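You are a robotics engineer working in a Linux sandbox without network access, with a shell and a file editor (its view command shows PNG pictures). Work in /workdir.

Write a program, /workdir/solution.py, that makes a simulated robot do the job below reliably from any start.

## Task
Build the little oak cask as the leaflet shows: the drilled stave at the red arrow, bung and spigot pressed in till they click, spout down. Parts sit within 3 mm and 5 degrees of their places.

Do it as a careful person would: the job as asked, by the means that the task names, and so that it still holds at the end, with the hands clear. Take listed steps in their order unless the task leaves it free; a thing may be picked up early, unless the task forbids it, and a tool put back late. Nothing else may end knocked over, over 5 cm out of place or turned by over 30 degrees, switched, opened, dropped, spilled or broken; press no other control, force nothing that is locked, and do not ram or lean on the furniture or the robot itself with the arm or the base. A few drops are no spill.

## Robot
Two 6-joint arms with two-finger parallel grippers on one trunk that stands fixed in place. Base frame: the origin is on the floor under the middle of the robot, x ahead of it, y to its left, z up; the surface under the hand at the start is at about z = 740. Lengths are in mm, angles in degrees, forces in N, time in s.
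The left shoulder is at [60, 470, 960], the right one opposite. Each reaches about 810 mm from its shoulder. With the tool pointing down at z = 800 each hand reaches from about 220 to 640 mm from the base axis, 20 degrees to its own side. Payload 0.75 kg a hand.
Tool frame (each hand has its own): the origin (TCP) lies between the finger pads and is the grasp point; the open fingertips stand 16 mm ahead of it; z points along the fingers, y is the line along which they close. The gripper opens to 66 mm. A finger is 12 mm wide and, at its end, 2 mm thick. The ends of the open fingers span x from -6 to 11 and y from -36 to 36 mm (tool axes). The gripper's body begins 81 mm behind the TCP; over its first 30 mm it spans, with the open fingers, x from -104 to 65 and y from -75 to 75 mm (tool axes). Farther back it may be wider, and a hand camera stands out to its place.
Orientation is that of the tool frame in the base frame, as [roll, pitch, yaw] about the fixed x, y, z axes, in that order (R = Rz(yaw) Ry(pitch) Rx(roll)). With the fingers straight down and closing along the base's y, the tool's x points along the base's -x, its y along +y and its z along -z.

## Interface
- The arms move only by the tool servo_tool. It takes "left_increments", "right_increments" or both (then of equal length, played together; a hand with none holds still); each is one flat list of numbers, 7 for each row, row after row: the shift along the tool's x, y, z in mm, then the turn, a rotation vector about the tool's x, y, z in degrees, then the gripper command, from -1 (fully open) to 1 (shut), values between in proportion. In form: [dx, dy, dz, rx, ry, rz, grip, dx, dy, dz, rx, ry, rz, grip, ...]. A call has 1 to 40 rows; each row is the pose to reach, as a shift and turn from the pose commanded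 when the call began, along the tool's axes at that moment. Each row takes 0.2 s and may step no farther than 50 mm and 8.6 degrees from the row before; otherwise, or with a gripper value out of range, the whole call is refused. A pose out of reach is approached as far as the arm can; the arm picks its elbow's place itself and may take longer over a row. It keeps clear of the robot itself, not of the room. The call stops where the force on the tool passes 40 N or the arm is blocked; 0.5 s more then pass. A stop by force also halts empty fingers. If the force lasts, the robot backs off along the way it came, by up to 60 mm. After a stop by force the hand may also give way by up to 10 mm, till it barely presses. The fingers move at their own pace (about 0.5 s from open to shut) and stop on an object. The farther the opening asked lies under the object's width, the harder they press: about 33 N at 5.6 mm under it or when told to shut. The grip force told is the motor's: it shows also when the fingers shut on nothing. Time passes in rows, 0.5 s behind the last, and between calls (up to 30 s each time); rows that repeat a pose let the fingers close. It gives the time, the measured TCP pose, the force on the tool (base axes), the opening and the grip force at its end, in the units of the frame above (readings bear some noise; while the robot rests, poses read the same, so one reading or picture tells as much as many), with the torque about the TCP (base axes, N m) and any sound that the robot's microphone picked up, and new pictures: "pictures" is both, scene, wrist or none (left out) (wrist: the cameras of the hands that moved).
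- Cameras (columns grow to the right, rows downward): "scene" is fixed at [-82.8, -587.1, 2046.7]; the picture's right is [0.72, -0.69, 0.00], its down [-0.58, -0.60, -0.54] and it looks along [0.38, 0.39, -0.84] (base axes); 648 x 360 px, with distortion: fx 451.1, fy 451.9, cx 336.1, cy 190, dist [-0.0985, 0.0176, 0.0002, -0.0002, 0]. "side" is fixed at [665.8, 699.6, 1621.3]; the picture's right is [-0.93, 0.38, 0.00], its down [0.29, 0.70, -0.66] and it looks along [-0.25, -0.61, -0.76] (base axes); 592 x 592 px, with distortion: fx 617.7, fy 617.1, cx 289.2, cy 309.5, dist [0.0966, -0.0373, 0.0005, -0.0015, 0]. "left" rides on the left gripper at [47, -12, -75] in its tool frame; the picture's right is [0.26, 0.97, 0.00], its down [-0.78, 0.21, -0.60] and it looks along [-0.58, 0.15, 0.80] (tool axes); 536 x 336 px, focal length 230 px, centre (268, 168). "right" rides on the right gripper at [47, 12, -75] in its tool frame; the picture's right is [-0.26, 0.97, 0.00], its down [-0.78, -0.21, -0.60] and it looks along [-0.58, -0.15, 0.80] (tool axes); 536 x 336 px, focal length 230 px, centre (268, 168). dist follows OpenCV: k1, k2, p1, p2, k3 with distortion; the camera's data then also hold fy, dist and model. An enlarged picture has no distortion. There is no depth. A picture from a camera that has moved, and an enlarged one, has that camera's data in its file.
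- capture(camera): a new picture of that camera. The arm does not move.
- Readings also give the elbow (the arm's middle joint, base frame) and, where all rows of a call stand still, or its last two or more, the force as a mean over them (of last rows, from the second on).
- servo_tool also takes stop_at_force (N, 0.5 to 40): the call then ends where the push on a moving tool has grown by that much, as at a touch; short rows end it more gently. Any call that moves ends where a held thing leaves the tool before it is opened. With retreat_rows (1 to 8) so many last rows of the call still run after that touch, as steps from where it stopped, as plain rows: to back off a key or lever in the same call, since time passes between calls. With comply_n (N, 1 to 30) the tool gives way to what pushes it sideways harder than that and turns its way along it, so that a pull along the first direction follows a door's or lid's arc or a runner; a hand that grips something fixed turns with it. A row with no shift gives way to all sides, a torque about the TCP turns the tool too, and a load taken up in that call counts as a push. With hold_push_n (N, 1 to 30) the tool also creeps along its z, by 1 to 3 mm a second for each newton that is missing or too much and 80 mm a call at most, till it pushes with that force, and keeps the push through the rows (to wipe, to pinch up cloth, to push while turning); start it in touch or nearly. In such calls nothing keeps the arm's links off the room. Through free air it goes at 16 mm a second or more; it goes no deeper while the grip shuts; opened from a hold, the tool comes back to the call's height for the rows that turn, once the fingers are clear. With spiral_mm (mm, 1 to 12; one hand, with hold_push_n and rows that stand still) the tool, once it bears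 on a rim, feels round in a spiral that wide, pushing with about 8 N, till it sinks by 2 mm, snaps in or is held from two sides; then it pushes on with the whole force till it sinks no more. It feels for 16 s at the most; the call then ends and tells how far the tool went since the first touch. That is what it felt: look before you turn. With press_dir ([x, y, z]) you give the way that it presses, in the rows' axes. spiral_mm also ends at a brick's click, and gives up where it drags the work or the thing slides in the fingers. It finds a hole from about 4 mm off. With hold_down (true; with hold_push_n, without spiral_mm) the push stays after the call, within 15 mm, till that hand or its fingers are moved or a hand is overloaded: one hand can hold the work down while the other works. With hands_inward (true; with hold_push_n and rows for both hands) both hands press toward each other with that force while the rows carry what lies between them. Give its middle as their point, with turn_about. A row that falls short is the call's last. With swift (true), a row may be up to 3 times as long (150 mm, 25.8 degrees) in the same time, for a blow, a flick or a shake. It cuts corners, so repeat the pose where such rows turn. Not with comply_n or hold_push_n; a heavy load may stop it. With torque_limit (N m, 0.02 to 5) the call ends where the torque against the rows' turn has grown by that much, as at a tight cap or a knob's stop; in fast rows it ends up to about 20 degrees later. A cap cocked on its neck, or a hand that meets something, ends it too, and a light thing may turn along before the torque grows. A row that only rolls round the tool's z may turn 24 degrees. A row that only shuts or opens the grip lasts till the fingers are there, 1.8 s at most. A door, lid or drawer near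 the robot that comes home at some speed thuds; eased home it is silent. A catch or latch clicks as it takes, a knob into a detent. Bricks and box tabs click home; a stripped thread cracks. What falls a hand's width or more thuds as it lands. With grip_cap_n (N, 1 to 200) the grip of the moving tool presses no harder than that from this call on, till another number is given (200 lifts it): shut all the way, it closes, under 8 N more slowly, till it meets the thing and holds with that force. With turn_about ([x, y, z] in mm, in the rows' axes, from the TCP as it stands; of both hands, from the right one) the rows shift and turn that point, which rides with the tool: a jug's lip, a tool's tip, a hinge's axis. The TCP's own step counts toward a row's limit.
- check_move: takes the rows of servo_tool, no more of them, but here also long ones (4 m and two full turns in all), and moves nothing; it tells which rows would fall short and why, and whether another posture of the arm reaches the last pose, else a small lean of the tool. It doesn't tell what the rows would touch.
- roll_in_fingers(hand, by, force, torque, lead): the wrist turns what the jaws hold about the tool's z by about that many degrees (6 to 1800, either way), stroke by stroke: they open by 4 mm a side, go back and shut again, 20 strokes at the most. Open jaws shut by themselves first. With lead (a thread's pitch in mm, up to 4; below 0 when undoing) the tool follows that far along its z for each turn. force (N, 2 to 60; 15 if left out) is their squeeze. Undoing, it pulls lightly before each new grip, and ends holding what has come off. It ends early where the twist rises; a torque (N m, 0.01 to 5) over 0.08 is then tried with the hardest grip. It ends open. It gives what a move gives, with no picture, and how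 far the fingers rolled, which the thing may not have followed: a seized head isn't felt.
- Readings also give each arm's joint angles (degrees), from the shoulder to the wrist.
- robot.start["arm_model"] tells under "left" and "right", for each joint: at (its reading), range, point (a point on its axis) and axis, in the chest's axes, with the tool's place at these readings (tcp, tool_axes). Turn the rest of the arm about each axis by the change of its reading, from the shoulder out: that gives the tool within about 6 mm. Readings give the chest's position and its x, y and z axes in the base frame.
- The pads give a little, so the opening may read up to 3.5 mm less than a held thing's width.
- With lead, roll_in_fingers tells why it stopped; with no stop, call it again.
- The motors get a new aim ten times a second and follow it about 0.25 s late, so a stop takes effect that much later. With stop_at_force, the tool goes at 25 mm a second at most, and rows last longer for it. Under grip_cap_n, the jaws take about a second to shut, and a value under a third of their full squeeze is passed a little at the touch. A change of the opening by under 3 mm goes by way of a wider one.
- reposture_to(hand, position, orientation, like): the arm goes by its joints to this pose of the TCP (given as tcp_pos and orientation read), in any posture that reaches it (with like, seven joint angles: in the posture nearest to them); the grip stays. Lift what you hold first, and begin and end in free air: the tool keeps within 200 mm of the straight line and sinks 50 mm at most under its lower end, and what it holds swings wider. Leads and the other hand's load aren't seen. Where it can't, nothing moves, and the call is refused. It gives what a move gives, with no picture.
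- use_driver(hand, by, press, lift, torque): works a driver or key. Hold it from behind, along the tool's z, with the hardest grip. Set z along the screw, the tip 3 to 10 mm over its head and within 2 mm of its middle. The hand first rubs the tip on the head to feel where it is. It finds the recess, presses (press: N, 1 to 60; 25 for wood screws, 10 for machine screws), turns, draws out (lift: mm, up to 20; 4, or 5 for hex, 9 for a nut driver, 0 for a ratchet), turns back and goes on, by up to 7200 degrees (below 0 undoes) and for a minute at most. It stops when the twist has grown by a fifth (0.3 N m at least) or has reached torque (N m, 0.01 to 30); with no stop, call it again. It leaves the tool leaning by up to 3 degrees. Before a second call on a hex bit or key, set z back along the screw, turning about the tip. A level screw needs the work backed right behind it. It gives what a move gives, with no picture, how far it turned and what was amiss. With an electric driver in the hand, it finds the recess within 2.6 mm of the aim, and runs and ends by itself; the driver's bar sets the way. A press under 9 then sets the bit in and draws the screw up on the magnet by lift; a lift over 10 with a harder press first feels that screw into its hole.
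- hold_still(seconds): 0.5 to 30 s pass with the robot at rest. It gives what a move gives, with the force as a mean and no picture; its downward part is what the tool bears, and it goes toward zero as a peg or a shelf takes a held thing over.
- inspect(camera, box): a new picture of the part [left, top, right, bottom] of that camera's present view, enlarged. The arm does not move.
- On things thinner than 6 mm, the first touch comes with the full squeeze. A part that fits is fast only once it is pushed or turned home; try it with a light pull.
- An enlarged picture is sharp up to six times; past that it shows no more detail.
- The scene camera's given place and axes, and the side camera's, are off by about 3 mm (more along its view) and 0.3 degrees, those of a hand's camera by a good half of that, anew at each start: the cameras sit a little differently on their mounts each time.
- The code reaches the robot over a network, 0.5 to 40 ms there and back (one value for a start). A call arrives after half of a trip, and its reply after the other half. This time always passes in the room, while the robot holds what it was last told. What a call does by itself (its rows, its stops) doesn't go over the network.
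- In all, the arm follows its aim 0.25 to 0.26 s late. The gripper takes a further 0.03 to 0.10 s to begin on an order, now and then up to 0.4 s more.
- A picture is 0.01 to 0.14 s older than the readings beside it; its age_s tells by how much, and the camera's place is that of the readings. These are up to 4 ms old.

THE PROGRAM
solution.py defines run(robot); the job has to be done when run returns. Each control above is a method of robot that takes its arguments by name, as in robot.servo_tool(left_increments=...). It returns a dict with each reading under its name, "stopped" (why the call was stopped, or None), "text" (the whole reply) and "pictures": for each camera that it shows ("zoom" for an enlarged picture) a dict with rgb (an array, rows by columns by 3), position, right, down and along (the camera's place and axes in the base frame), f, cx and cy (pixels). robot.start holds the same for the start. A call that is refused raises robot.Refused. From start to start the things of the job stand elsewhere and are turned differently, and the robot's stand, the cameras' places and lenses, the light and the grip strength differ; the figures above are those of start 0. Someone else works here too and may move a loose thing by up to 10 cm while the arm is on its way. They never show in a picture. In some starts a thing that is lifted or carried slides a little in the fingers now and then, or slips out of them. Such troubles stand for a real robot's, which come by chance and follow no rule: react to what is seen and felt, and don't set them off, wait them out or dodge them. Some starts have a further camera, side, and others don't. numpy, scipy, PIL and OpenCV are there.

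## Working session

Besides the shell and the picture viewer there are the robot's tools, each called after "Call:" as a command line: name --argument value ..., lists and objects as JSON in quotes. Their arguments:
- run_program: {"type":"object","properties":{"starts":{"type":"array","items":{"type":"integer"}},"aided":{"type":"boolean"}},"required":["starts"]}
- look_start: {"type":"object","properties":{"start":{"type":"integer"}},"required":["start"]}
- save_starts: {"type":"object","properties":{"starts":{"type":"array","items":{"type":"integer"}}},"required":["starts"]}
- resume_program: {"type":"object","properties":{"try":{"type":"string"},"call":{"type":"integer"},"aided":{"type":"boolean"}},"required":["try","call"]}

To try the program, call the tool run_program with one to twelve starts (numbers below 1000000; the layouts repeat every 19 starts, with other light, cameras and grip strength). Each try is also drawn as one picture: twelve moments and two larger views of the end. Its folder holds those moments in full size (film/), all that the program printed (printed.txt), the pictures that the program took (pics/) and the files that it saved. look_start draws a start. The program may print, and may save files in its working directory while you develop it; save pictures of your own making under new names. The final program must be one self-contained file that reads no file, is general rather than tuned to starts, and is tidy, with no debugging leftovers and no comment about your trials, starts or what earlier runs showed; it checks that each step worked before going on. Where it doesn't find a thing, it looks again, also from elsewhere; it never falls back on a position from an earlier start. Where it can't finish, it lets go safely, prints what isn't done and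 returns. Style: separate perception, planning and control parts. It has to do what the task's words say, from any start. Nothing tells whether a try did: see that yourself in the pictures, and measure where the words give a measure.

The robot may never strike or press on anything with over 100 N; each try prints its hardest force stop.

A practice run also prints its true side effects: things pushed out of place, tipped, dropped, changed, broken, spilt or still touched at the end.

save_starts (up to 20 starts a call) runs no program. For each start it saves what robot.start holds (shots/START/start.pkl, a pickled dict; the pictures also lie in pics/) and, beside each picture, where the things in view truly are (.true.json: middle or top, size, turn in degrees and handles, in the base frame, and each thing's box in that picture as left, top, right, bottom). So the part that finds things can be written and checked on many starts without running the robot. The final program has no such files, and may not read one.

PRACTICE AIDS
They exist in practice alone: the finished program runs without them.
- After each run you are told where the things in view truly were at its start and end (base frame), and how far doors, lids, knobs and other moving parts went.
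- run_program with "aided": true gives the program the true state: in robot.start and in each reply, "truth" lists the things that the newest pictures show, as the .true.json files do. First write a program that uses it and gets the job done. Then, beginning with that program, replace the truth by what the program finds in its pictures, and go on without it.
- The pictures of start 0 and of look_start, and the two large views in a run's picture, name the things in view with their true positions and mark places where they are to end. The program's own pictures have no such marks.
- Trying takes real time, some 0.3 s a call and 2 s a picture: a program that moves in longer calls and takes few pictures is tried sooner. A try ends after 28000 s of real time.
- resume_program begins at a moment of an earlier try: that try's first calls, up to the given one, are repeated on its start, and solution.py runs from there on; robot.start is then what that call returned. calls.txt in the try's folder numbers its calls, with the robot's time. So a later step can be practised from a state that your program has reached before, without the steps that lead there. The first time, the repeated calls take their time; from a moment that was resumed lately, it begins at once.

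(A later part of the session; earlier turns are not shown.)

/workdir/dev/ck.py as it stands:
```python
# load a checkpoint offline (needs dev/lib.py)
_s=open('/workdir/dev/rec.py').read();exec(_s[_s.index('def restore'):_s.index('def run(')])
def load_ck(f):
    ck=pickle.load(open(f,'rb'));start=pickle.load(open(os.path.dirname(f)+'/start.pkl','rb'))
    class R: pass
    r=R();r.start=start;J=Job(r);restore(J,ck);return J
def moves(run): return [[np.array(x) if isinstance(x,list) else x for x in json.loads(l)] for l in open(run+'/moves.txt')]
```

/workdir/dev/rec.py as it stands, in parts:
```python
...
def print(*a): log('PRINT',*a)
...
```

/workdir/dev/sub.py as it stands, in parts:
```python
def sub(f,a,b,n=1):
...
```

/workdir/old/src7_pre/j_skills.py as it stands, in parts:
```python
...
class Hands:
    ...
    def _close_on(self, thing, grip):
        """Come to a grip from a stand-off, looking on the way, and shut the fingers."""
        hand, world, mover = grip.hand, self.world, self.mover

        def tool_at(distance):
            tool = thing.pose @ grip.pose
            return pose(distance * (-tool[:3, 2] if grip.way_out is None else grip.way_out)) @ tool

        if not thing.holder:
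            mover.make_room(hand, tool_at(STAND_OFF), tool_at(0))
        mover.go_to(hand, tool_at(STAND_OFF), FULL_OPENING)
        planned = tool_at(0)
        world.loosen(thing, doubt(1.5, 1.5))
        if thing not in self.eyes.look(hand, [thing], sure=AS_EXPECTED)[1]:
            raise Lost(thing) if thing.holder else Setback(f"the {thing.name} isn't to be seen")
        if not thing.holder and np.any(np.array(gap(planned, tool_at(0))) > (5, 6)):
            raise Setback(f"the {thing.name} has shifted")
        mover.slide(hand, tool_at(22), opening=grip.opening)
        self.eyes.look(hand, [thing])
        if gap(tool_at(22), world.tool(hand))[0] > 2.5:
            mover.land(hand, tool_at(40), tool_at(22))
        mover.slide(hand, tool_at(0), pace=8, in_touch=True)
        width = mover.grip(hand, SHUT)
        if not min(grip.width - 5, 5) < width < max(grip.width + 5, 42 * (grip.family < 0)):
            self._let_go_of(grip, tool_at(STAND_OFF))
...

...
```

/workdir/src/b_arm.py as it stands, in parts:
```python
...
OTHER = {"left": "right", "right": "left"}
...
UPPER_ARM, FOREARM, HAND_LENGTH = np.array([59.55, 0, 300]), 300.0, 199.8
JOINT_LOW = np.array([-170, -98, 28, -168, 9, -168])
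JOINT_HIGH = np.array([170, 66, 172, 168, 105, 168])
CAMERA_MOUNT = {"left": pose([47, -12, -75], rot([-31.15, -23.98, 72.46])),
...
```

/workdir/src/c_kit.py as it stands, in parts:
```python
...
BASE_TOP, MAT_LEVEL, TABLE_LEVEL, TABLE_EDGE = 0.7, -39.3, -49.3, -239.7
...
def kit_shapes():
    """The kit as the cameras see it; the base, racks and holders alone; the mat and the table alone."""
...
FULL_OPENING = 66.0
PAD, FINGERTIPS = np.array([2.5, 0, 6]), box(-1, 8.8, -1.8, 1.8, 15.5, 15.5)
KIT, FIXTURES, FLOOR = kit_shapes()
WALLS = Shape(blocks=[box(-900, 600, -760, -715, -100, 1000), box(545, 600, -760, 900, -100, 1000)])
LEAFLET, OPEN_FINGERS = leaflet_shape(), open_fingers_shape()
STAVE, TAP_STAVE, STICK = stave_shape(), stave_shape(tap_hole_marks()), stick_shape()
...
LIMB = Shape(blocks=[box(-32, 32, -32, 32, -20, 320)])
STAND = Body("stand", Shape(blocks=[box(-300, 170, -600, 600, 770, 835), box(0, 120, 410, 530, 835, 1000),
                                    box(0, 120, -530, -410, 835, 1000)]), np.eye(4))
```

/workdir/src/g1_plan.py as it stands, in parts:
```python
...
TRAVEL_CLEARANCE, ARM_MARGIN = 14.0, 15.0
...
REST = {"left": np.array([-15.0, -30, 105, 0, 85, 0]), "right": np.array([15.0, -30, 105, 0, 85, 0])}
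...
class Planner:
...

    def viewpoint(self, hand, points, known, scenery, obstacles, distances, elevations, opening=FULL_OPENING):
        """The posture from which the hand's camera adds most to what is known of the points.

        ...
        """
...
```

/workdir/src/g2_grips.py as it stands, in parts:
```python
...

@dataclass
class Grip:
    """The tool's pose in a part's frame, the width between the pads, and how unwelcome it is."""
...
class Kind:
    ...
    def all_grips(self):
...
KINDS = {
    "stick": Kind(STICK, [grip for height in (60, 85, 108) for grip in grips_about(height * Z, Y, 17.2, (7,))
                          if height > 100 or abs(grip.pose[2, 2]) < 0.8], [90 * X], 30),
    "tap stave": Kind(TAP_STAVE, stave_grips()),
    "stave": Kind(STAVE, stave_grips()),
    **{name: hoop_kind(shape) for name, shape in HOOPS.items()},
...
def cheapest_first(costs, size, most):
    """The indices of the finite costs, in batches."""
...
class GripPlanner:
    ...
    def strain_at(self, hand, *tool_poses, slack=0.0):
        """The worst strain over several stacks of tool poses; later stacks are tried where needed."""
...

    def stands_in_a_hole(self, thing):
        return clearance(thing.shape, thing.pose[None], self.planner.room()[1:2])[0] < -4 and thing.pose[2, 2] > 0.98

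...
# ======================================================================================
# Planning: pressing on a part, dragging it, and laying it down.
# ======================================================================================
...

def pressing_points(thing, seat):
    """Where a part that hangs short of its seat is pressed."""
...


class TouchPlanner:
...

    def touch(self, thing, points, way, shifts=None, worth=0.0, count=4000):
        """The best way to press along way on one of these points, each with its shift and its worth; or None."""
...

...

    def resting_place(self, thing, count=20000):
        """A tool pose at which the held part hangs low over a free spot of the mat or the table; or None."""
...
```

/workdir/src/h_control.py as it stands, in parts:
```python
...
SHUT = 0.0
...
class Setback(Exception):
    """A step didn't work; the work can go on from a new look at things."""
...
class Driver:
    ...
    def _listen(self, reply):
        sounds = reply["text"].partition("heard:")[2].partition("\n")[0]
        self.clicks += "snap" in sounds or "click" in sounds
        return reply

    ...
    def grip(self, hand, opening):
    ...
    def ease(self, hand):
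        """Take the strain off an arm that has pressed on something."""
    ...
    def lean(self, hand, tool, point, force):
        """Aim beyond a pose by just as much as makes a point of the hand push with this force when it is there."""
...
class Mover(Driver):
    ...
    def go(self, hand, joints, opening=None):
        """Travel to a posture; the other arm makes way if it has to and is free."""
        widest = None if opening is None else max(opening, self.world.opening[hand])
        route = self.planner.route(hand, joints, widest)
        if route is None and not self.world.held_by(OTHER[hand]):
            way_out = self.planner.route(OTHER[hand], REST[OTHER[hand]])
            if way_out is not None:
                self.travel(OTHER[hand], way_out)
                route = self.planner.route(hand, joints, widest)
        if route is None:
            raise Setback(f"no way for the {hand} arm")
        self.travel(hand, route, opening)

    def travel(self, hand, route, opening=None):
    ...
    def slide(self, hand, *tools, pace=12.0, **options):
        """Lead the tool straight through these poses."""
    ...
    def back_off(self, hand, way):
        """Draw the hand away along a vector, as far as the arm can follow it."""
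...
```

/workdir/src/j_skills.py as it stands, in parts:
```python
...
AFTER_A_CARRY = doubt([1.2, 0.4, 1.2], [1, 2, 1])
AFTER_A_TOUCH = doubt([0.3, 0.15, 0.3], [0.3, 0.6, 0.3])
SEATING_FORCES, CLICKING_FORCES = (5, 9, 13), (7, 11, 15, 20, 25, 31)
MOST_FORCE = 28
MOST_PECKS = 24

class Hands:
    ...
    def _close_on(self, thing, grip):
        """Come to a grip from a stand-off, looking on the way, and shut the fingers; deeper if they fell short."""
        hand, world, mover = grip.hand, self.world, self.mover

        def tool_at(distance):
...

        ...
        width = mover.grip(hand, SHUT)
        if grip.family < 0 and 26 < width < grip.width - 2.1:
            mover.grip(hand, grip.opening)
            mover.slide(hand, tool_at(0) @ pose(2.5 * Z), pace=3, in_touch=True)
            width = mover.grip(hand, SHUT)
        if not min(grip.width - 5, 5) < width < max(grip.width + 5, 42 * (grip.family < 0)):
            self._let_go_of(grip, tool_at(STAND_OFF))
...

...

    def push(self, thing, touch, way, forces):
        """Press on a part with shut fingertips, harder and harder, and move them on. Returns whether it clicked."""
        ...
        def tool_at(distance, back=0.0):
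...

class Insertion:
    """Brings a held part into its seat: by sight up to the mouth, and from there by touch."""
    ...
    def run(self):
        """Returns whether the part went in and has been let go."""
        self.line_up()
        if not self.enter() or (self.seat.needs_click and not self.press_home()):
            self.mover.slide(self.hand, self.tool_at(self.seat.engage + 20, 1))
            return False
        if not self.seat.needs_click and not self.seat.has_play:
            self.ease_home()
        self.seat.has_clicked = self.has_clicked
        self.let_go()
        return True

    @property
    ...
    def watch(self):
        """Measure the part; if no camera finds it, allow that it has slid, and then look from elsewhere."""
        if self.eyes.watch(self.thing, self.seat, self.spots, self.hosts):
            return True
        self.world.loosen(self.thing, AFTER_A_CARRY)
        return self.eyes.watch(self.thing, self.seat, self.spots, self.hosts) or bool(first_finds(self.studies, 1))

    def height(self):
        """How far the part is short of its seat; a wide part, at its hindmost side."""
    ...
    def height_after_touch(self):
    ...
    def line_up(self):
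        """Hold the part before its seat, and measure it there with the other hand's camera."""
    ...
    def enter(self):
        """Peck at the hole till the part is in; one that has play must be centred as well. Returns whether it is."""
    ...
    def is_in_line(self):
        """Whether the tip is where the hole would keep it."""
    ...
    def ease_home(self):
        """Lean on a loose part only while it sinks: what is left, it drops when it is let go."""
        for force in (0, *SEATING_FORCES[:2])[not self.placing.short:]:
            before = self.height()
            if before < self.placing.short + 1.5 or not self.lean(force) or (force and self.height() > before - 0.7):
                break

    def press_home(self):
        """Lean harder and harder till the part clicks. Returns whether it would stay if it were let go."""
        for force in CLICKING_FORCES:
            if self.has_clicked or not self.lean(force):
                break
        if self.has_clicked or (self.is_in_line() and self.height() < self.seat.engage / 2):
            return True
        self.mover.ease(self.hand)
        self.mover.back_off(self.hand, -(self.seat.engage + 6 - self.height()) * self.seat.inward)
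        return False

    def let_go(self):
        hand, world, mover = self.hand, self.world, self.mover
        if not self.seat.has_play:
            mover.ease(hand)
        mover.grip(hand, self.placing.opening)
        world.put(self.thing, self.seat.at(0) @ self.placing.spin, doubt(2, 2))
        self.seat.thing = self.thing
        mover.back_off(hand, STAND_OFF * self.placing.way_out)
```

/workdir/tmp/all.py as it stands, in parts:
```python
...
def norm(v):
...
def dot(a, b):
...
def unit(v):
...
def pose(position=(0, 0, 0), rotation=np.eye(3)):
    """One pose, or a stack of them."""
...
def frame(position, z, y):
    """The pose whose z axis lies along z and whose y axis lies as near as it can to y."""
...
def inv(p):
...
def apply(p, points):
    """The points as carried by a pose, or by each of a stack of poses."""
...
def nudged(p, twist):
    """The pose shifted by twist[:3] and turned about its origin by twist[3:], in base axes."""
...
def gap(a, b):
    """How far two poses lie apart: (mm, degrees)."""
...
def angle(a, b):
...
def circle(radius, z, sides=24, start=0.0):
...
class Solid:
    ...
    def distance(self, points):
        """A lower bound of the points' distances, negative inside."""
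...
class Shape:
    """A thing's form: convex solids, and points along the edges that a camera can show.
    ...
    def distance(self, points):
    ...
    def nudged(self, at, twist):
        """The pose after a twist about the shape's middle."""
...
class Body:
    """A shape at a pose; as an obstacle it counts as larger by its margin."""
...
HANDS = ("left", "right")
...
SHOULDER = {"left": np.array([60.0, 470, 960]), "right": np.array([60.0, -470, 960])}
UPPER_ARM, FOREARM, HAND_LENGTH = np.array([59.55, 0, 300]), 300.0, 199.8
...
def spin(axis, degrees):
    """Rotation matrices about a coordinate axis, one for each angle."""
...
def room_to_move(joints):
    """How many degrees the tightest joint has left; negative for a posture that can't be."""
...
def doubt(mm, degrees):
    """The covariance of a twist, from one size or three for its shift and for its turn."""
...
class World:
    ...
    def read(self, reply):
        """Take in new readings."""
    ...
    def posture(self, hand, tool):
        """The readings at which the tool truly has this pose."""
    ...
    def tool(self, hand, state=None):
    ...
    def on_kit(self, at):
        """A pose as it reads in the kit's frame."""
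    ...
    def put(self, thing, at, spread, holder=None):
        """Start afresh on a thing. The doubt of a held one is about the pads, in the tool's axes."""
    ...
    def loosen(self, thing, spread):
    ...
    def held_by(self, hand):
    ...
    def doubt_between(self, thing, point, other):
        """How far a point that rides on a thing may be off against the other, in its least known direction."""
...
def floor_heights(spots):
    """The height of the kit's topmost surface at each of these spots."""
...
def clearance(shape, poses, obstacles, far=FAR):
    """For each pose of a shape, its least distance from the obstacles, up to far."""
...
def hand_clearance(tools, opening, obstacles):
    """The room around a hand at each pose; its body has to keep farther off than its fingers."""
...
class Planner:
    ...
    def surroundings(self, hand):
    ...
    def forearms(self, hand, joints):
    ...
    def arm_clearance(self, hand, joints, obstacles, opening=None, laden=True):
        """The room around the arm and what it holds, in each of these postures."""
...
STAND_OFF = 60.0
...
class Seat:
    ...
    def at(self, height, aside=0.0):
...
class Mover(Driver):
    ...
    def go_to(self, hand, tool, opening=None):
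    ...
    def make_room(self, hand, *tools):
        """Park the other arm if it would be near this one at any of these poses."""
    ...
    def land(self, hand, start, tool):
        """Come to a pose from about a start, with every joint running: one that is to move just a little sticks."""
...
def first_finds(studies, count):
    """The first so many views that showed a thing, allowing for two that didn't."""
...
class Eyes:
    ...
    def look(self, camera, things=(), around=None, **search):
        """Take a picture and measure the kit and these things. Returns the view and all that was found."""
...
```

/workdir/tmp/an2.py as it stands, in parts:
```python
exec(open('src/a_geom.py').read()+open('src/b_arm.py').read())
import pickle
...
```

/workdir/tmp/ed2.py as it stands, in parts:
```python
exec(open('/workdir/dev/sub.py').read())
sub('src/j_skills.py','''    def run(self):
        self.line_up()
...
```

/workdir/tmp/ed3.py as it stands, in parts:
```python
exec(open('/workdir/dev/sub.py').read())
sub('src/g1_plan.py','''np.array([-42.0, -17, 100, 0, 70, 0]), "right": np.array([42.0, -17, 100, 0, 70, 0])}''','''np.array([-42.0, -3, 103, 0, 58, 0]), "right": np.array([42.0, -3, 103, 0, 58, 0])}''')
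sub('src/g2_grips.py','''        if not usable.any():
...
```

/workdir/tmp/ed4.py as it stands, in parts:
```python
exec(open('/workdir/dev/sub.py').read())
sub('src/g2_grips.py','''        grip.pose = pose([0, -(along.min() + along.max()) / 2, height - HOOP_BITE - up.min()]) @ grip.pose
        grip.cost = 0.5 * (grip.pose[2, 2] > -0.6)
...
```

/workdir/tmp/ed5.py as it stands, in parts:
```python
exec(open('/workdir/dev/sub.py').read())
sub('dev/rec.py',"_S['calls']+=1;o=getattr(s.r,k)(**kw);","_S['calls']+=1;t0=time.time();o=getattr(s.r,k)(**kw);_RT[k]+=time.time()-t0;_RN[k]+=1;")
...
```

```bash
cd /workdir; cat dev/takes.py; timeout 100 python dev/takes.py runs/022_* runs/021_* | awk '{print}' | cut -c1-200 | grep -vE "c0\.|c1\.[0-4]" | head -50
```

```text
import sys,re
for run in sys.argv[1:]:
    L=open(run+'/log.txt').read().split('\n')
    for i,l in enumerate(L):
        m=re.search(r' take (\S*stave)@(\[.*?\]) G\((\w+),w(\d+),o(\d+),c([\d.]+),f(-?\d+),p(\[.*?\]),y(\[.*?\]),z(\[.*?\])',l)
        if not m:continue
        W=[];out='ok';n=0
        for x in L[i+1:]:
            g=re.search(r'grip \w+ 0.0 -> ([\d.]+) F (.*)',x)
            if g and n==0:W.append(g[1]+'/'+g[2].strip('[]').split(',')[2].strip())
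            if 'PRINT' in x:out=x.split('Setback: ')[1]+f' @{n}';break
            if '== CK' in x:n+=1
            if n==2 or ' insertion' in x and n==1 and 0:break
        f=lambda s:[float(v) for v in s.strip('[]').split()]
        y,z,p=f(m[9]),f(m[10]),f(m[8])
        if int(m[4])>30 or out!='ok' or float(m[6])>1:print(run[-2:],l.split()[0],[round(v) for v in f(m[2])],'w'+m[4],'c'+m[6],'f'+m[7],'p',[round(v) for v in p],'y',y,'z',z,*W,out[:45])
19 207 [-43, 160, -14] w38 c2.0 f-1 p [9, 0, 1] y [-0.1, 0.98, 0.15] z [-0.68, -0.18, 0.71] 35.1/2.2 36.1/3.7 ok
19 472 [121, 90, -37] w36 c2.5 f-1 p [0, -1, 26] y [0.01, 0.96, -0.28] z [0.67, 0.2, 0.72] 34.6/2.5 ok
19 516 [111, 274, -27] w34 c3.1 f-1 p [0, 1, 80] y [0.28, 0.96, -0.07] z [0.95, -0.27, 0.14] 33.5/1.5 ok
20 442 [-17, 212, -32] w34 c1.9 f-1 p [-2, -1, 78] y [-0.08, 1.0, 0.06] z [1.0, 0.08, -0.05] 34.4/8.3 ok
20 503 [166, 296, -30] w17 c4.2 f-1 p [5, 15, 10] y [0.98, -0.19, 0.07] z [-0.2, -0.83, 0.52] 15.5/2.3 a pose is out of the right arm's reach. @1
20 694 [107, 192, -32] w34 c3.0 f-1 p [8, 0, 107] y [0.0, -0.99, -0.15] z [-0.85, 0.08, -0.52] 32.6/2.5 ok
21 406 [-117, 106, -32] w36 c4.4 f-1 p [-2, 4, 44] y [0.02, -0.93, -0.37] z [0.82, -0.19, 0.54] 36.2/3.2 ok
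21 455 [88, 295, -34] w36 c1.9 f-1 p [0, 1, 25] y [-0.01, -1.0, -0.09] z [0.96, 0.01, -0.27] 34.7/4.4 the stave has slipped out. @1
21 579 [-19, 248, -34] w34 c2.2 f-1 p [-5, -2, 84] y [-0.02, -1.0, 0.0] z [0.98, -0.02, -0.21] 33.2/6.3 ok
22 526 [-113, 463, -43] w33 c1.8 f-1 p [-6, 2, 140] y [0.01, 0.99, -0.1] z [0.82, -0.07, -0.57] 32.1/10.8 ok
22 541 [11, 476, -44] w36 c1.5 f-1 p [-1, 0, 22] y [-0.07, -1.0, 0.0] z [1.0, -0.07, 0.05] 36.4/4.1 ok
22 622 [-17, 343, -34] w34 c2.4 f-1 p [-4, 0, 82] y [-0.05, 1.0, -0.03] z [1.0, 0.05, -0.02] 33.6/1.3 ok
22 730 [49, 157, -14] w36 c1.6 f-1 p [4, -3, 25] y [-0.2, -0.97, -0.15] z [-0.91, 0.24, -0.34] 33.9/2.2 33.8/4.7 ok
22 782 [128, 157, -1] w36 c2.2 f-1 p [2, 1, 29] y [-0.19, -0.98, 0.05] z [0.97, -0.18, 0.16] 33.0/2.5 33.1/1.7 ok
26 437 [-121, 337, -33] w34 c1.6 f-1 p [-3, 1, 80] y [-0.05, -1.0, -0.05] z [1.0, -0.05, -0.06] 33.9/1.4 ok
26 590 [93, 183, -34] w36 c6.8 f-1 p [-7, 1, 27] y [0.03, -0.94, 0.33] z [0.8, -0.18, -0.58] 37.9/2.3 the stave has slipped out. @1
26 1383 [128, 277, -36] w34 c1.9 f-1 p [-6, 0, 113] y [0.02, -1.0, 0.07] z [0.98, 0.01, -0.2] 33.2/2.6 ok
28 483 [89, 298, -32] w36 c1.5 f40 p [2, 0, 30] y [0.0, 1.0, 0.0] z [1.0, 0.0, 0.0] 34.7/9.3 ok
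33 311 [-102, 126, -7] w36 c4.0 f-1 p [9, -4, 50] y [0.26, 0.92, -0.31] z [-0.81, 0.38, 0.45] 19.5/10.1 the stave has slipped out. @0
33 805 [-13, 220, -33] w34 c2.3 f-1 p [-3, 0, 84] y [-0.01, 1.0, 0.08] z [0.98, -0.0, 0.22] 33.2/4.4 ok
33 1057 [124, 299, -16] w14 c3.0 f-1 p [-4, 2, 20] y [-0.79, -0.62, 0.01] z [0.62, -0.79, -0.02] the stave isn't to be seen. @0
33 1062 [122, 318, -11] w17 c1.6 f-1 p [-2, 5, 9] y [0.91, -0.39, -0.11] z [0.4, 0.82, 0.41] the stave isn't to be seen. @0
33 1067 [122, 296, -5] w14 c1.8 f-1 p [-2, 8, 50] y [0.92, 0.38, 0.08] z [0.38, -0.92, -0.05] the stave isn't to be seen. @0
33 1124 [118, 291, -10] w34 c2.1 f-1 p [-1, 2, 102] y [-0.27, -0.96, 0.1] z [0.85, -0.29, -0.43] the stave has shifted. @0
33 1129 [122, 287, -11] w17 c3.6 f-1 p [-1, -1, 8] y [-0.83, -0.56, 0.08] z [0.56, -0.83, 0.03] the stave isn't to be seen. @0
33 1155 [122, 301, -14] w12 c2.7 f-1 p [-5, 6, 92] y [-0.81, -0.58, -0.07] z [0.57, -0.81, 0.14] the stave isn't to be seen. @0
33 1160 [119, 300, -9] w9 c1.9 f-1 p [-7, 5, 129] y [-0.9, -0.44, 0.03] z [0.35, -0.76, -0.55] the stave isn't to be seen. @0
33 1166 [124, 302, -17] w14 c3.3 f-1 p [-4, -1, 25] y [-0.74, -0.67, 0.03] z [0.57, -0.65, -0.5] the stave isn't to be seen. @0
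33 1176 [125, 293, -18] w34 c2.6 f-1 p [-3, 0, 92] y [-0.1, -0.99, 0.0] z [0.97, -0.1, -0.2] 0.1/1.6 the stave wasn't gripped as planned. @0
34 511 [-119, 291, -33] w33 c1.8 f-1 p [-7, 1, 127] y [0.02, 1.0, 0.01] z [0.94, -0.02, 0.33] 32.4/9.4 ok
34 710 [106, 227, -33] w34 c7.8 f-1 p [-9, 1, 83] y [-0.11, -0.9, 0.43] z [0.86, -0.3, -0.41] 31.9/3.1 0.0/2.5 the stave wasn't gripped as planned. @0
34 838 [96, 232, -34] w34 c7.6 f-1 p [4, -4, 117] y [-0.11, -0.79, -0.6] z [-0.57, 0.54, -0.62] the stave isn't to be seen. @0
34 849 [125, 242, -41] w33 c10.2 f-1 p [-13, -1, 136] y [0.02, -0.81, 0.59] z [0.87, -0.28, -0.41] the stave has shifted. @0
34 890 [123, 229, -28] w36 c1.9 f-1 p [0, 0, 20] y [-0.13, -0.98, 0.14] z [0.94, -0.16, -0.31] the stave isn't to be seen. @0
34 895 [124, 228, -34] w36 c8.3 f-1 p [-6, 1, 28] y [-0.12, -0.94, 0.33] z [0.83, -0.27, -0.49] the stave isn't to be seen. @0
34 900 [125, 231, -33] w36 c8.1 f-1 p [-2, 1, 32] y [-0.13, -0.92, 0.37] z [0.87, -0.28, -0.4] the stave isn't to be seen. @0
34 904 [125, 230, -32] w36 c6.9 f-1 p [0, 1, 17] y [-0.22, -0.94, 0.26] z [0.96, -0.25, -0.11] the stave isn't to be seen. @0
34 909 [125, 230, -34] w36 c9.9 f-1 p [-6, 4, 53] y [-0.11, -0.87, 0.48] z [0.91, -0.28, -0.3] the stave has shifted. @0
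34 962 [123, 233, -35] w33 c10.8 f-1 p [-13, -1, 136] y [0.02, -0.81, 0.59] z [0.87, -0.28, -0.41] 0.0/4.2 the stave wasn't gripped as planned. @0
34 1030 [103, 255, -15] w12 c1.6 f-1 p [2, -4, 106] y [0.91, 0.4, 0.06] z [-0.4, 0.87, 0.29] the stave has shifted. @0
```

```bash
cd /workdir; awk '$1>=335 && $1<=420' runs/022_start23/log.txt | cut -c1-170 | grep -v "pre \[" | head -75
```

```text
 335  686.2   170   v170 right f358 | kit NO -1/0.25/-1 | stave 9/0.36/10 d1.6,0.5
 335  686.2   170   miss [16.55  3.88  2.99] tip [-3.54  1.6  16.55] rot [0.57 1.38] sd 1.14
 337  690.2   171   v171 left f785 | kit 48/0.55/48 d0.3,0.0 | stave NO -3/0.28/1
 337  690.2   171   miss UNSEEN [17.54  5.42  0.75] tip [ 2.12 -4.99 17.54] rot [-0.61 -0.3 ] sd 1.89
 338  690.2   171   v172 left f785 | kit 46/0.54/46 d0.0,0.0 | stave 11/0.45/11 d4.4,1.2
 338  690.2   171   miss [19.59  2.42  0.48] tip [ 2.42 -0.05 19.59] rot [0.26 0.24] sd 1.6
 340  693.6   171   v173 left f773 | kit 48/0.55/48 d0.1,0.0 | stave NO 10/0.41/1
 340  693.6   171   miss UNSEEN [16.78  2.49  0.27] tip [ 2.09 -1.36 16.78] rot [ 0.01 -0.22] sd 2.07
 341  693.6   172   v174 left f773 | kit 47/0.55/47 d0.0,0.0 | stave 21/0.60/4 d6.1,2.7
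 342  693.6   172   v175 right f313 | kit NO -8/0.20/-8 | stave NO -10/0.15/-9
 342  693.6   172   miss [18.54  6.28  2.68] tip [-5.72  2.6  18.54] rot [0.63 1.74] sd 1.62
 344  697.4   172  hover .
 346  700.0   173   v176 left f770 | kit 52/0.58/52 d0.3,0.1 | stave 17/0.56/2 d6.9,1.9
 347  700.0   173   v177 right f317 | kit NO -10/0.19/-10 | stave NO -11/0.14/-10
 347  700.0   173   miss [15.95  6.01  2.02] tip [-5.45  2.55 15.95] rot [0.52 1.17] sd 1.82
 349  703.5   173   v178 left f788 | kit 45/0.53/45 d0.1,0.0 | stave 4/0.41/2 d5.7,0.8
 349  703.5   173   miss [17.36  4.76  0.52] tip [ 4.72 -0.59 17.36] rot [0.43 0.08] sd 1.61
 351  706.4   174   v179 left f773 | kit 51/0.57/51 d0.1,0.0 | stave 10/0.44/8 d4.9,0.5
 351  706.4   174   miss [17.27  5.06  0.51] tip [ 4.91 -1.2  17.27] rot [0.14 0.16] sd 1.48
 353  709.4   174   v180 left f775 | kit 55/0.58/55 d0.2,0.0 | stave 12/0.44/12 d1.4,0.4
 353  709.4   174   miss [19.64  2.45  0.52] tip [ 2.44 -0.23 19.64] rot [0.19 0.19] sd 1.45
 355  712.4   174  lean right [ 0. -0. -3.] F [-0.1, -1.4, 6.2] off [-0.02 -3.77 -0.97] ok
 356  712.4   175  v181 left f788 | kit 47/0.55/47 d0.1,0.0 | stave 10/0.49/6 d4.9,1.1
 356  712.4   175  miss [8.34 3.   0.44] tip [ 2.98 -0.41  8.34] rot [0.21 0.03] sd 1.78
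 356  712.4   175  ease_home
 357  714.1   175   lean right [ 0. -0. -5.] F [3.3, 3.0, 13.0] off [ 0.89 -0.78  7.12] ok
 358  714.1   175   v182 left f773 | kit 49/0.56/49 d0.1,0.0 | stave 20/0.66/5 d7.2,1.3
 359  714.1   175   v183 right f311 | kit NO -7/0.21/-7 | stave NO -7/0.19/-7
 359  714.1   175   miss [8.64 7.24 0.98] tip [-6.53  3.14  8.64] rot [0.35 0.66] sd 1.67
 361  717.4   175  grip right 24.1 -> 24.9 F [3.1, 2.4, 0.0]
 362  719.8   175  == CK stave S(-36) seated 4
 362  719.8   175  examine S(-36)
 363  719.8   176   v184 left f480 | kit 53/0.53/53 d0.4,0.1
 364  719.8   176   v185 right f394 | kit 32/0.40/33 d4.7,0.7
 364  719.8   177   miss fit stave 2 views 24/0.35/281 [0.03 3.98 7.22] NOT HOME
 366  724.5   178   v186 left f618 | kit 37/0.49/37 d0.7,0.1
 368  727.7   178   v187 right f390 | kit 143/0.52/143 d1.0,0.2
 368  727.7   179   miss fit stave 4 views 10/0.26/719 [0.73 1.54 1.17] home
 368  727.7   179  PRINT Setback: the stave isn't where it was.
 368  727.7   179  recover stave@[ 44. -32.  69.]
 368  727.7   179   forget stave@[ 44. -32.  69.]
 368  727.7   179   take_stock . . 5 .
 371  737.0   180    v188 right f230 | kit 149/0.56/149 d1.7,0.2
 374  747.4   180    v189 right f230 | kit 303/0.66/303 d0.5,0.2
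 376  752.1   180    v190 right f230 | kit 136/0.53/136 d1.9,0.2
 378  755.2   181    v191 right f230 | kit 185/0.55/185 d2.7,0.3
 380  757.9   181    v192 right f230 | kit 122/0.49/122 d0.7,0.1
 382  764.4   181    v193 scene f1352 | kit 182/0.72/182 d0.1,0.0
 383  764.4   186    add stave@[ 33. -33.  12.]
 383  764.4   186  v194 side f2858 | kit 292/0.65/292 d0.1,0.0
 383  764.4   186  == CK stave S(-36) seated 4
 383  764.4   196  check_on stave@[ 33. -33.  12.]
 385  783.7   197   v195 right f230 | kit 198/0.57/198 d0.4,0.1 | stave 49/0.61/50 d1.2,1.3
 386  783.7   207  take stave@[ 33. -34.  13.] G(right,w14,o36,c0.6,f-1,p[ 1. -8. 17.],y[-0.98 -0.21 -0.02],z[-0.17  0.73  0.67])
 386  783.7   207   v196 right f721 | kit 70/0.59/70 d0.4,0.0 | stave 30/0.58/30 d0.3,0.9
 388  800.7   208   v197 right f230 | kit 129/0.63/129 d1.8,0.4 | stave 29/0.58/29 d2.0,2.1
 390  803.0   208   v198 right f230 | kit 79/0.66/79 d1.6,0.4 | stave 21/0.50/21 d0.8,0.5
 392  806.4   208   grip right 0.0 -> 15.1 F [-2.3, -3.4, 2.2]
 393  808.1   208   find_in_hand stave@[ 32. -33.  33.]
 394  808.1   209  v199 right f230 | kit 50/0.60/50 d1.0,0.4 | stave 21/0.57/8 d4.8,12.9
 394  808.1   209  == CK stave S(-36) seated 4
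 394  808.1   211  pass_on stave@[ 33. -34.  37.] G(left,w12,o66,c0.0,f136,p[-1.  0. 86.],y[-1.  0.  0.],z[ 0.   -0.87  0.5 ]) .
 395  814.3   216  PRINT Setback: no way for the right arm.
 395  814.3   216  == CK stave S(-36) seated 4
 395  814.3   219  pass_on stave@[ 32. -34.  37.] G(left,w12,o66,c0.0,f136,p[-1.  0. 86.],y[-1.  0.  0.],z[ 0.   -0.87  0.5 ]) .
 396  822.9   223  PRINT Setback: no way for the right arm.
 396  822.9   223  == CK stave S(-36) seated 4
 396  822.9   225  pass_on stave@[ 32. -34.  38.] G(left,w12,o66,c0.0,f138,p[-1.  0. 86.],y[1. 0. 0.],z[ 0. -1.  0.]) .
 397  831.0   230  PRINT Setback: no way for the right arm.
 397  831.0   230  == CK stave S(-36) seated 4
 397  831.0   232  pass_on stave@[ 32. -34.  40.] G(left,w9,o66,c0.0,f282,p[ -2.   0. 135.],y[-1. -0.  0.],z[ 0.   -0.97 -0.26]) .
 398  838.7   236  PRINT Setback: no way for the right arm.
 398  838.7   236  == CK stave S(-36) seated 4
 398  838.7   238  pass_on stave@[ 32. -34.  41.] G(left,w34,o66,c0.2,f172,p[-1.  0. 86.],y[0. 1. 0.],z[1. 0. 0.]) .
 399  845.7   242  PRINT Setback: no way for the right arm.
```

```bash
cd /workdir; cat runs/022_start*/log.txt | grep -E " miss \[" | awk '{print $NF}' | python3 -c "
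import sys,numpy as np
v=np.array([float(x) for x in sys.stdin]);print(len(v),np.percentile(v,[50,75,90,95,98]),(v>1.1).mean(),(v>0.9).mean())"
cat > tmp/rt.py <<'E'
exec(open('dev/lib.py').read());exec(open('dev/ck.py').read())
J=load_ck('runs/022_start23/ck0395.pkl');w=J.world;P=J.planner
h='right';print(w.joints,P.unseen_height)
obs=P.surroundings(h)
for o in obs:
    c=P.arm_clearance(h,w.joints[h][None],[o])[0]
    if c<20:print(o.name,apply(inv(w.kit.pose),o.centre).round(),c,P.arm_clearance(h,w.joints[h][None],[o],laden=False))
t=w.held_by(h)[0];print(w.on_kit(t.pose),w.on_kit(w.tool(h)))
for up in (10,20,30,50,80,120):
    q=w.posture(h,pose(up*Z)@w.tool(h));print(up,P.arm_clearance(h,q[None],obs),room_to_move(q))
E
timeout 200 python -u tmp/rt.py
```

```text
366 [0.35   0.5375 1.08   1.48   1.617 ] 0.09562841530054644 0.1448087431693989
{'left': array([-14.85, -30.13, 105.42,  -0.12,  84.82,   0.05]), 'right': array([ 31.72,  48.22,  86.89, 121.87,  32.41, 147.63])} 12
fixtures [-50. 150. -20.] 19.98604350580306 [21.12]
lid [  64. -173.  -24.] 17.888793042907963 [17.89]
stick [ 0. -0. 46.] -3.0798530953010808 [25.]
stave [44. 32. 69.] 5.996036065223018 [25.]
stave [54.  0. 69.] 4.654838519662341 [25.]
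[[  0.49   0.83  -0.28  50.59]
 [  0.07   0.28   0.96 -99.1 ]
 [  0.87  -0.48   0.08  30.24]
 [  0.     0.     0.     1.  ]] [[  0.78  -0.46   0.43  35.51]
 [ -0.55  -0.16   0.82 -86.13]
 [ -0.31  -0.87  -0.38  38.06]
 [  0.     0.     0.     1.  ]]
10 [-3.11] 18.792907001225785
20 [-3.13] 17.112145693773044
30 [-3.16] 15.323283129389495
50 [-3.21] 11.409050018579507
80 [4.52] 4.666046539352834
120 [4.45] -5.9261968982920905
```

```bash
cd /workdir; cp -r src old/src10_pre; cat dev/sub.py; cat > tmp/ed1.py <<'E'
exec(open('dev/sub.py').read())
sub('src/b_arm.py','''JOINT_LOW = np.array([-170, -98, 28, -168, 9, -168])
JOINT_HIGH = np.array([170, 66, 172, 168, 105, 168])''','''JOINT_LOW = np.array([-170, -98, 22, -168, 9, -168])
JOINT_HIGH = np.array([170, 70, 172, 168, 105, 168])''')
# sounds
sub('src/h_control.py','''        self.clicks += "snap" in sounds or "click" in sounds
''','''        self.clicks += sounds.count("snap") + sounds.count("click") - sounds.count("pop")
''')
# way out of a tight spot
sub('src/g1_plan.py','''    def viewpoint(self,''','''    def way_out(self, hand, count=60):
        """The straight move that gains the arm most room, or None if it has room enough."""
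        world, obstacles = self.world, self.surroundings(hand)
        ways = 70 * unit(self.random.normal(size=(count, 3)) + Z)
        joints = world.posture(hand, pose(np.multiply.outer([0, 0.1, 0.25, 0.45, 0.7, 1], ways)) @ world.tool(hand))
        room = self.arm_clearance(hand, joints.reshape(-1, 6), obstacles).reshape(-1, count)
        worth = 2 * room[1:].min(0) + room.mean(0) + 5 * np.minimum(room_to_move(joints).min(0), 0)
        return ways[worth.argmax()] if room[0, 0] < TRAVEL_CLEARANCE else None

    def viewpoint(self,''')
sub('src/h_control.py','''        """Travel to a posture; the other arm makes way if it has to and is free."""
        widest = None if opening is None else max(opening, self.world.opening[hand])
        route = self.planner.route(hand, joints, widest)
        if route is None and not self.world.held_by(OTHER[hand]):
            way_out = self.planner.route(OTHER[hand], REST[OTHER[hand]])
            if way_out is not None:
                self.travel(OTHER[hand], way_out)
                route = self.planner.route(hand, joints, widest)
        if route is None:
            raise Setback(f"no way for the {hand} arm")
        self.travel(hand, route, opening)
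''','''        """Travel to a posture; if need be, first get out of a tight spot and have the other arm make way."""
        widest = None if opening is None else max(opening, self.world.opening[hand])
        route = self.planner.route(hand, joints, widest)
        for make_way in (self._get_clear, self._send_other_home):
            if route is None and make_way(hand):
                route = self.planner.route(hand, joints, widest)
        if route is None:
            raise Setback(f"no way for the {hand} arm")
        self.travel(hand, route, opening)

    def _get_clear(self, hand):
        way = self.planner.way_out(hand)
        return way is not None and self.back_off(hand, way)

    def _send_other_home(self, hand):
        other = OTHER[hand]
        route = None if self.world.held_by(other) else self.planner.route(other, REST[other])
        if route is not None:
            self.travel(other, route)
        return route is not None
''')
# no deeper regrip
sub('src/j_skills.py','''        """Come to a grip from a stand-off, looking on the way, and shut the fingers; deeper if they fell short."""''','''        """Come to a grip from a stand-off, looking on the way, and shut the fingers."""''')
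sub('src/j_skills.py','''        if grip.family < 0 and 26 < width < grip.width - 2.1:
            mover.grip(hand, grip.opening)
            mover.slide(hand, tool_at(0) @ pose(2.5 * Z), pace=3, in_touch=True)
            width = mover.grip(hand, SHUT)
''','')
# insertion
sub('src/j_skills.py','''        self.line_up()
        if not self.enter() or (self.seat.needs_click and not self.press_home()):
            self.mover.slide(self.hand, self.tool_at(self.seat.engage + 20, 1))
            return False
        if not self.seat.needs_click and not self.seat.has_play:
            self.ease_home()
        self.seat.has_clicked = self.has_clicked
        self.let_go()
        return True
''','''        seat = self.seat
        self.line_up()
        if self.enter():
            if seat.has_play or (self.press_home() if seat.needs_click else self.ease_home()):
                self.let_go()
                return True
            self.mover.ease(self.hand)
            self.mover.back_off(self.hand, -(seat.engage + 6 - self.height()) * seat.inward)
        self.mover.slide(self.hand, self.tool_at(seat.engage + 20, 1))
        return False
''')
sub('src/j_skills.py','''        """Measure the part; if no camera finds it, allow that it has slid, and then look from elsewhere."""
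        if self.eyes.watch(self.thing, self.seat, self.spots, self.hosts):
            return True
        self.world.loosen(self.thing, AFTER_A_CARRY)
        return self.eyes.watch(self.thing, self.seat, self.spots, self.hosts) or bool(first_finds(self.studies, 1))
''','''        """Measure the part; if no camera finds it, allow that it has slid; if doubt is left, look from elsewhere."""
        thing, seat = self.thing, self.seat
        seen = self.eyes.watch(thing, seat, self.spots, self.hosts)
        if not seen:
            self.world.loosen(thing, AFTER_A_CARRY)
            seen = self.eyes.watch(thing, seat, self.spots, self.hosts)
        is_sure = seen and self.world.doubt_between(thing, seat.tip, seat.host) < 1.2 + 0.8 * seat.has_play
        return is_sure or bool(first_finds(self.studies, 1)) or seen
''')
sub('src/j_skills.py','''        """Lean on a loose part only while it sinks: what is left, it drops when it is let go."""
        for force in (0, *SEATING_FORCES[:2])[not self.placing.short:]:
            before = self.height()
            if before < self.placing.short + 1.5 or not self.lean(force) or (force and self.height() > before - 0.7):
                break
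''','''        """Lean on a loose part only while it sinks. Returns whether it would drop home if it were let go."""
        for force in (0, *SEATING_FORCES[:2])[not self.placing.short:]:
            before = self.height()
            if before < self.placing.short + 1.5 or not self.lean(force) or (force and self.height() > before - 0.7):
                break
        return self.height() < 4 or self.is_in_line()
''')
sub('src/j_skills.py','''        for force in CLICKING_FORCES:
            if self.has_clicked or not self.lean(force):
                break
        if self.has_clicked or (self.is_in_line() and self.height() < self.seat.engage / 2):
            return True
        self.mover.ease(self.hand)
        self.mover.back_off(self.hand, -(self.seat.engage + 6 - self.height()) * self.seat.inward)
        return False

    def let_go(self):
        hand, world, mover = self.hand, self.world, self.mover
        if not self.seat.has_play:
            mover.ease(hand)
        mover.grip(hand, self.placing.opening)
        world.put(self.thing, self.seat.at(0) @ self.placing.spin, doubt(2, 2))
        self.seat.thing = self.thing
        mover.back_off(hand, STAND_OFF * self.placing.way_out)''','''        for force in CLICKING_FORCES:
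            if self.has_clicked or not self.lean(force):
                break
        return self.has_clicked or (self.is_in_line() and self.height() < self.seat.engage / 2)

    def let_go(self):
        """Open the hand and draw it back. A part that has clicked is pressed a little till it is free."""
        hand, seat, world, mover = self.hand, self.seat, self.world, self.mover
        if self.has_clicked:
            mover.lean(hand, world.tool(hand), self.tip, KEEPING_FORCE * seat.inward, 1)
        elif not seat.has_play:
            mover.ease(hand)
        mover.grip(hand, self.placing.opening)
        world.put(self.thing, seat.at(0) @ self.placing.spin, doubt(2, 2))
        seat.thing = self.thing
        mover.back_off(hand, STAND_OFF * self.placing.way_out)
        seat.has_clicked = self.has_clicked''')
E
python3 tmp/ed1.py
```

```text
def sub(f,a,b,n=1):
    f='/workdir/'+f;s=open(f).read();assert s.count(a)>=1,(f,a);open(f,'w').write(s.replace(a,b,n))
```

```bash
cd /workdir; cat > tmp/ed2.py <<'E'
exec(open('dev/sub.py').read())
sub('src/j_skills.py','KEEPING_FORCE * seat.inward, 1)','KEEPING_FORCE * seat.inward)')
sub('src/j_skills.py','''SEATING_FORCES, CLICKING_FORCES = (5, 9, 13), (7, 11, 15, 20, 25, 31)
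MOST_FORCE = 28
''','''SEATING_FORCES, CLICKING_FORCES = (5, 9, 13), (7, 12, 16, 20, 25, 31)
KEEPING_FORCE, MOST_FORCE = 1.0, 28
''')
sub('src/j_skills.py','''        if self.has_clicked:
            return False
        self.height_after_touch()
        return has_run and self.is_in_line() and self.mover.force(self.hand) < MOST_FORCE
''','''        if not self.has_clicked:
            self.height_after_touch()
        return has_run and (self.has_clicked or self.is_in_line()) and self.mover.force(self.hand) < MOST_FORCE
''')
sub('src/j_skills.py','''        """Lean harder and harder till the part clicks. Returns whether it would stay if it were let go."""
        for force in CLICKING_FORCES:
            if self.has_clicked or not self.lean(force):
                break
''','''        """Lean harder and harder till the part clicks, and once more. Returns whether it would stay if let go."""
        for force in CLICKING_FORCES:
            is_last = self.has_clicked
            if not self.lean(force) or is_last:
                break
''')
s=open('src/j_skills.py').read()
a=s.index('    def push(self, thing, touch');b=s.index('class Insertion')
s=s[:a]+'''    def _come_to_touch(self, thing, touch, short):
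        """Bring shut fingertips so far short of a touch, looking on the way. Returns the tool's pose at the touch."""
        hand, mover, way = touch.hand, self.mover, thing.pose[:3, :3] @ touch.way

        def tool_at(distance, back=0.0):
            return pose(-distance * way) @ thing.pose @ touch.pose @ pose(-back * Z)

        mover.make_room(hand, tool_at(14, STAND_OFF), tool_at(0))
        mover.go_to(hand, tool_at(14, STAND_OFF), FULL_OPENING)
        self.eyes.look(hand, [thing])
        mover.grip(hand, SHUT)
        mover.slide(hand, tool_at(14))
        self.eyes.look(hand)
        mover.land(hand, tool_at(14), tool_at(short))
        return tool_at(0)

    def press(self, thing, touch, forces):
        """Press on a part harder and harder; once more after it has clicked. Returns whether it has."""
        hand, world, mover = touch.hand, self.world, self.mover
        tool, clicks = self._come_to_touch(thing, touch, 3), mover.clicks
        point, (way, shift) = apply(thing.pose, touch.point), [touch.way, touch.shift] @ thing.pose[:3, :3].T
        mover.lean(hand, tool, point, forces[0] * way)
        for force in forces:
            is_last = mover.clicks > clicks
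            if mover.force(hand) > MOST_FORCE or not mover.lean(hand, pose(shift) @ tool, point, force * way) or is_last:
                break
        mover.ease(hand)
        mover.back_off(hand, -14 * way)
        mover.back_off(hand, -STAND_OFF * world.tool(hand)[:3, 2])
        world.put(thing, pose(0.7 * shift) @ thing.pose, doubt(2, 2))
        return mover.clicks > clicks

    def shove(self, thing, touch):
        """Set the fingertips down beside a lying part and push it along, as far as it goes lightly."""
        hand, world, mover = touch.hand, self.world, self.mover
        tool, shift = self._come_to_touch(thing, touch, 0), thing.pose[:3, :3] @ touch.shift
        try:
            for goal in pose(np.outer([0.35, 0.7, 1], shift)) @ tool:
                mover.slide(hand, goal, pace=5, in_touch=True)
                if gap(goal, world.tool(hand))[0] > 9:
                    break
        finally:
            gone = (world.tool(hand) - tool)[:3, 3] * [1, 1, 0]
            world.put(thing, shoved(thing, apply(thing.pose, touch.point), gone), doubt([8, 8, 3], [4, 4, 9]))
            mover.back_off(hand, 0.6 * STAND_OFF * unit(Z - 0.5 * tool[:3, 2]) - 5 * unit(shift))


'''+s[b:]
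open('src/j_skills.py','w').write(s)

s=open('src/g2_grips.py').read()
s=s.replace('# Planning: pressing on a part, dragging it, and laying it down.','# Planning: pressing on a part, shoving it, and laying it down.')
a=s.index('@dataclass\nclass Touch');b=s.index('def pressing_points')
s=s[:a]+'''SHOVING_GAP = 10.0


@dataclass
class Touch:
    """Shut fingertips that come along a way to a point and then go on by a shift, all in a part's frame."""
    hand: str
    pose: np.ndarray
    point: np.ndarray
    way: np.ndarray
    shift: np.ndarray


def shoved(thing, points, shifts, steps=5):
    """Where a lying part gets to if a fingertip starts beside it at a point and goes on by a level shift."""
    turning = (thing.shape.radius * (0.57 if thing.shape in (STAVE, TAP_STAVE, STICK) else 0.8)) ** 2
    step = unit(shifts) * np.maximum(norm(shifts) - SHOVING_GAP, 0)[..., None] / steps
    at, contact = thing.pose, points + SHOVING_GAP * unit(shifts)
    for k in range(steps):
        across = np.cross(Z, contact + k * step - apply(at, thing.shape.centre))
        radians = (dot(across, step) / (turning + dot(across, across)))[..., None]
        at = thing.shape.nudged(at, np.concatenate([step - radians * across, np.degrees(radians) * Z], -1))
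    return at


'''+s[b:]
a=s.index('    def touch(self, thing');b=s.index('    def resting_place')
s=s[:a]+'''    def touch(self, thing, points, way, shifts, costs=0.0, spare=0.0, count=4000):
        """The best way to come along way to one of these points, each with its shift and its cost; or None.

        On the way there, the hand keeps farther from the part by spare.
        """
        which = self.random.integers(len(points), size=count)
        tools = frame(0 * Z, way + 0.75 * self.random.normal(size=(count, 3)), self.random.normal(size=(count, 3)))
        corners = apply(tools, FINGERTIPS)
        foremost = np.exp(corners @ way - (corners @ way).max(1, keepdims=True))
        tools = pose(points[which] - (corners * foremost[..., None]).sum(1) / foremost.sum(1, keepdims=True)) @ tools
        slant = angle(tools[:, :3, 2], way)
        costs = np.where(slant < 62, slant / 40, np.inf) + np.broadcast_to(costs, len(points))[which]
        stages = [pose(-4 * way) @ tools, pose(-14 * way) @ tools, pose(-14 * way) @ tools @ pose(-STAND_OFF * Z),
                  *[pose(share * shifts[which]) @ tools for share in (1, 0.5, 0)]]
        obstacles, found = self.planner.room([thing]) + [STAND], []
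        for hand in HANDS:
            own = costs + self.grips.strain_at(hand, *stages)
            for batch in cheapest_first(own, 100, count // 5):
                room = np.min([hand_clearance(stage[batch], 0, obstacles) + 1.5 for stage in stages]
                              + [hand_clearance(stage[batch], 0, [thing]) + 2 - spare for stage in stages[:2]], 0)
                room[clearance(LIMB, self.planner.forearms(hand, self.world.posture(hand, tools[batch])), obstacles) < 12] = 0
                found += [(own[k] + 0.3 * max(4 - free, 0), hand, k) for k, free in zip(batch, room) if free > 1]
                if sum(other == hand for _, other, _ in found) > 10:
                    break
        if not found:
            return None
        _, hand, k = min(found)
        back = inv(thing.pose)
        return Touch(hand, back @ tools[k], apply(back, points[which[k]]), *[way, shifts[which[k]]] @ thing.pose[:3, :3])

    def _shoves(self, thing, count):
        """Some places low beside a part's outline, and shifts from there against it."""
        corners = apply(thing.pose, thing.shape.corners)
        outline = corners[ConvexHull(corners[:, :2]).vertices] * [1, 1, 0]
        sides = np.roll(outline, -1, 0) - outline
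        k = self.random.choice(len(sides), count, p=norm(sides) / norm(sides).sum())
        ways = (spin(2, self.random.uniform(60, 120, count)) @ unit(sides[k])[..., None])[..., 0]
        points = outline[k] + sides[k] * self.random.random((count, 1))
        skin = apply(thing.pose, np.vstack([solid.skin for solid in thing.shape.bulk]))
        bottoms = np.where(norm((skin - points[:, None])[..., :2]) < 22, skin[:, 2], np.inf).min(1)
        points += np.outer(bottoms + self.random.uniform(2.5, 6, count), Z) - ways * self.random.uniform(7, 22, (count, 1))
        return points, ways * self.random.uniform(25, 85, (count, 1))

    def _hindrance(self, thing, poses):
        """How far a lying part is from what it may run into, at each of these poses."""
        kit = self.world.kit
        is_on_mat = floor_heights(apply(self.world.on_kit(thing.pose), thing.shape.corners)[:, :2]) > TABLE_LEVEL
        obstacles = self.planner.room([thing])[1:] + [Body("mat", MAT, kit.pose)] * int(is_on_mat.mean() < 0.15)
        return clearance(thing.shape, pose(3 * Z) @ poses, obstacles)

    def awkwardness(self, thing, poses):
        """How hard a part is to grip after it has been pushed to each of these poses: for reach and for room."""
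        grips = np.array([grip.pose for grip in KINDS[thing.name].all_grips()])
        steep = (thing.pose @ grips)[:, 2, 2]
        level = np.abs((thing.pose @ grips)[:, 2, 1])
        wrists = apply(poses, apply(grips[np.argsort(level + 2 * np.maximum(steep + 0.55, 0))[:60]], -HAND_LENGTH * Z))
        spans = np.min([norm(wrists - shoulder) + 0.3 * np.maximum(shoulder[2] - wrists[..., 2], 0)
                        for shoulder in SHOULDER.values()], (0, 2))
        spots = apply(self.world.on_kit(poses), thing.shape.centre)[:, :2]
        return (np.maximum(spans - 560, 0) / 14 + np.maximum(14 - self._hindrance(thing, poses), 0) / 5
                + 0.7 * (floor_heights(spots) == TABLE_LEVEL) + np.maximum(TABLE_EDGE + 70 - spots[:, 0], 0) / 4)

    def shove(self, thing, least_gain, count=1200):
        """A touch that pushes a lying part to where it is less awkward by so much; or None."""
        if self.grips.stands_in_a_hole(thing):
            return None
        points, shifts = self._shoves(thing, count)
        ends = shoved(thing, points, shifts)
        room = np.min([self._hindrance(thing, poses) for poses in (shoved(thing, points, shifts / 2), ends)], 0)
        gains = self.awkwardness(thing, thing.pose[None]) - self.awkwardness(thing, ends)
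        usable = ((room > min(self._hindrance(thing, thing.pose[None])[0], 2) - 2) & (gains > least_gain)
                  & (gap(thing.pose, ends)[1] < 45))
        if not usable.any():
            return None
        return self.touch(thing, points[usable], -Z, shifts[usable], norm(shifts[usable]) / 100 - gains[usable], 4, 30000)

'''+s[b:]
s=s.replace('''    def stands_in_a_hole(self''','''    def is_borne(self, thing):
        """Whether what touches a part lies all round its middle, so that it can rest as it seems to."""
        skin = apply(thing.pose, np.vstack([solid.skin for solid in thing.shape.bulk]))
        touching = skin[np.min([body.distance(skin) for body in self.planner.room([thing])], 0) < 4]
        return ((touching - thing.centre) @ circle(1, 0, 8).T > -10).any(0).all()

    def stands_in_a_hole(self''')
open('src/g2_grips.py','w').write(s)
sub('src/c_kit.py','''KIT, FIXTURES, FLOOR = kit_shapes()
''','''KIT, FIXTURES, FLOOR = kit_shapes()
MAT = Shape(blocks=[FLOOR.solids[0].corners])
''')
E
python3 tmp/ed2.py; grep -n "drag\|\.push\|touches\." src/k_job.py dev/*.py
```

```text
src/k_job.py:91:            return self.dislodge(loose[self.tally["drags"] % len(loose)])
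src/k_job.py:110:        self.tally["drags"] += 1
src/k_job.py:112:        touch = self.touches.drag(thing)
src/k_job.py:114:            raise Setback(f"the {thing.name} can be neither gripped nor dragged")
src/k_job.py:115:        self.hands.push(thing, touch, -Z, (5,))
src/k_job.py:135:        tool = self.touches.resting_place(thing)
src/k_job.py:159:            touch = self.touches.touch(thing, points, seat.inward, shifts)
src/k_job.py:163:            seat.has_clicked = self.hands.push(thing, touch, seat.inward, forces) and seat.needs_click
dev/mock.py:46:_p=Hands.push
dev/mock.py:49:Hands.push=p
```

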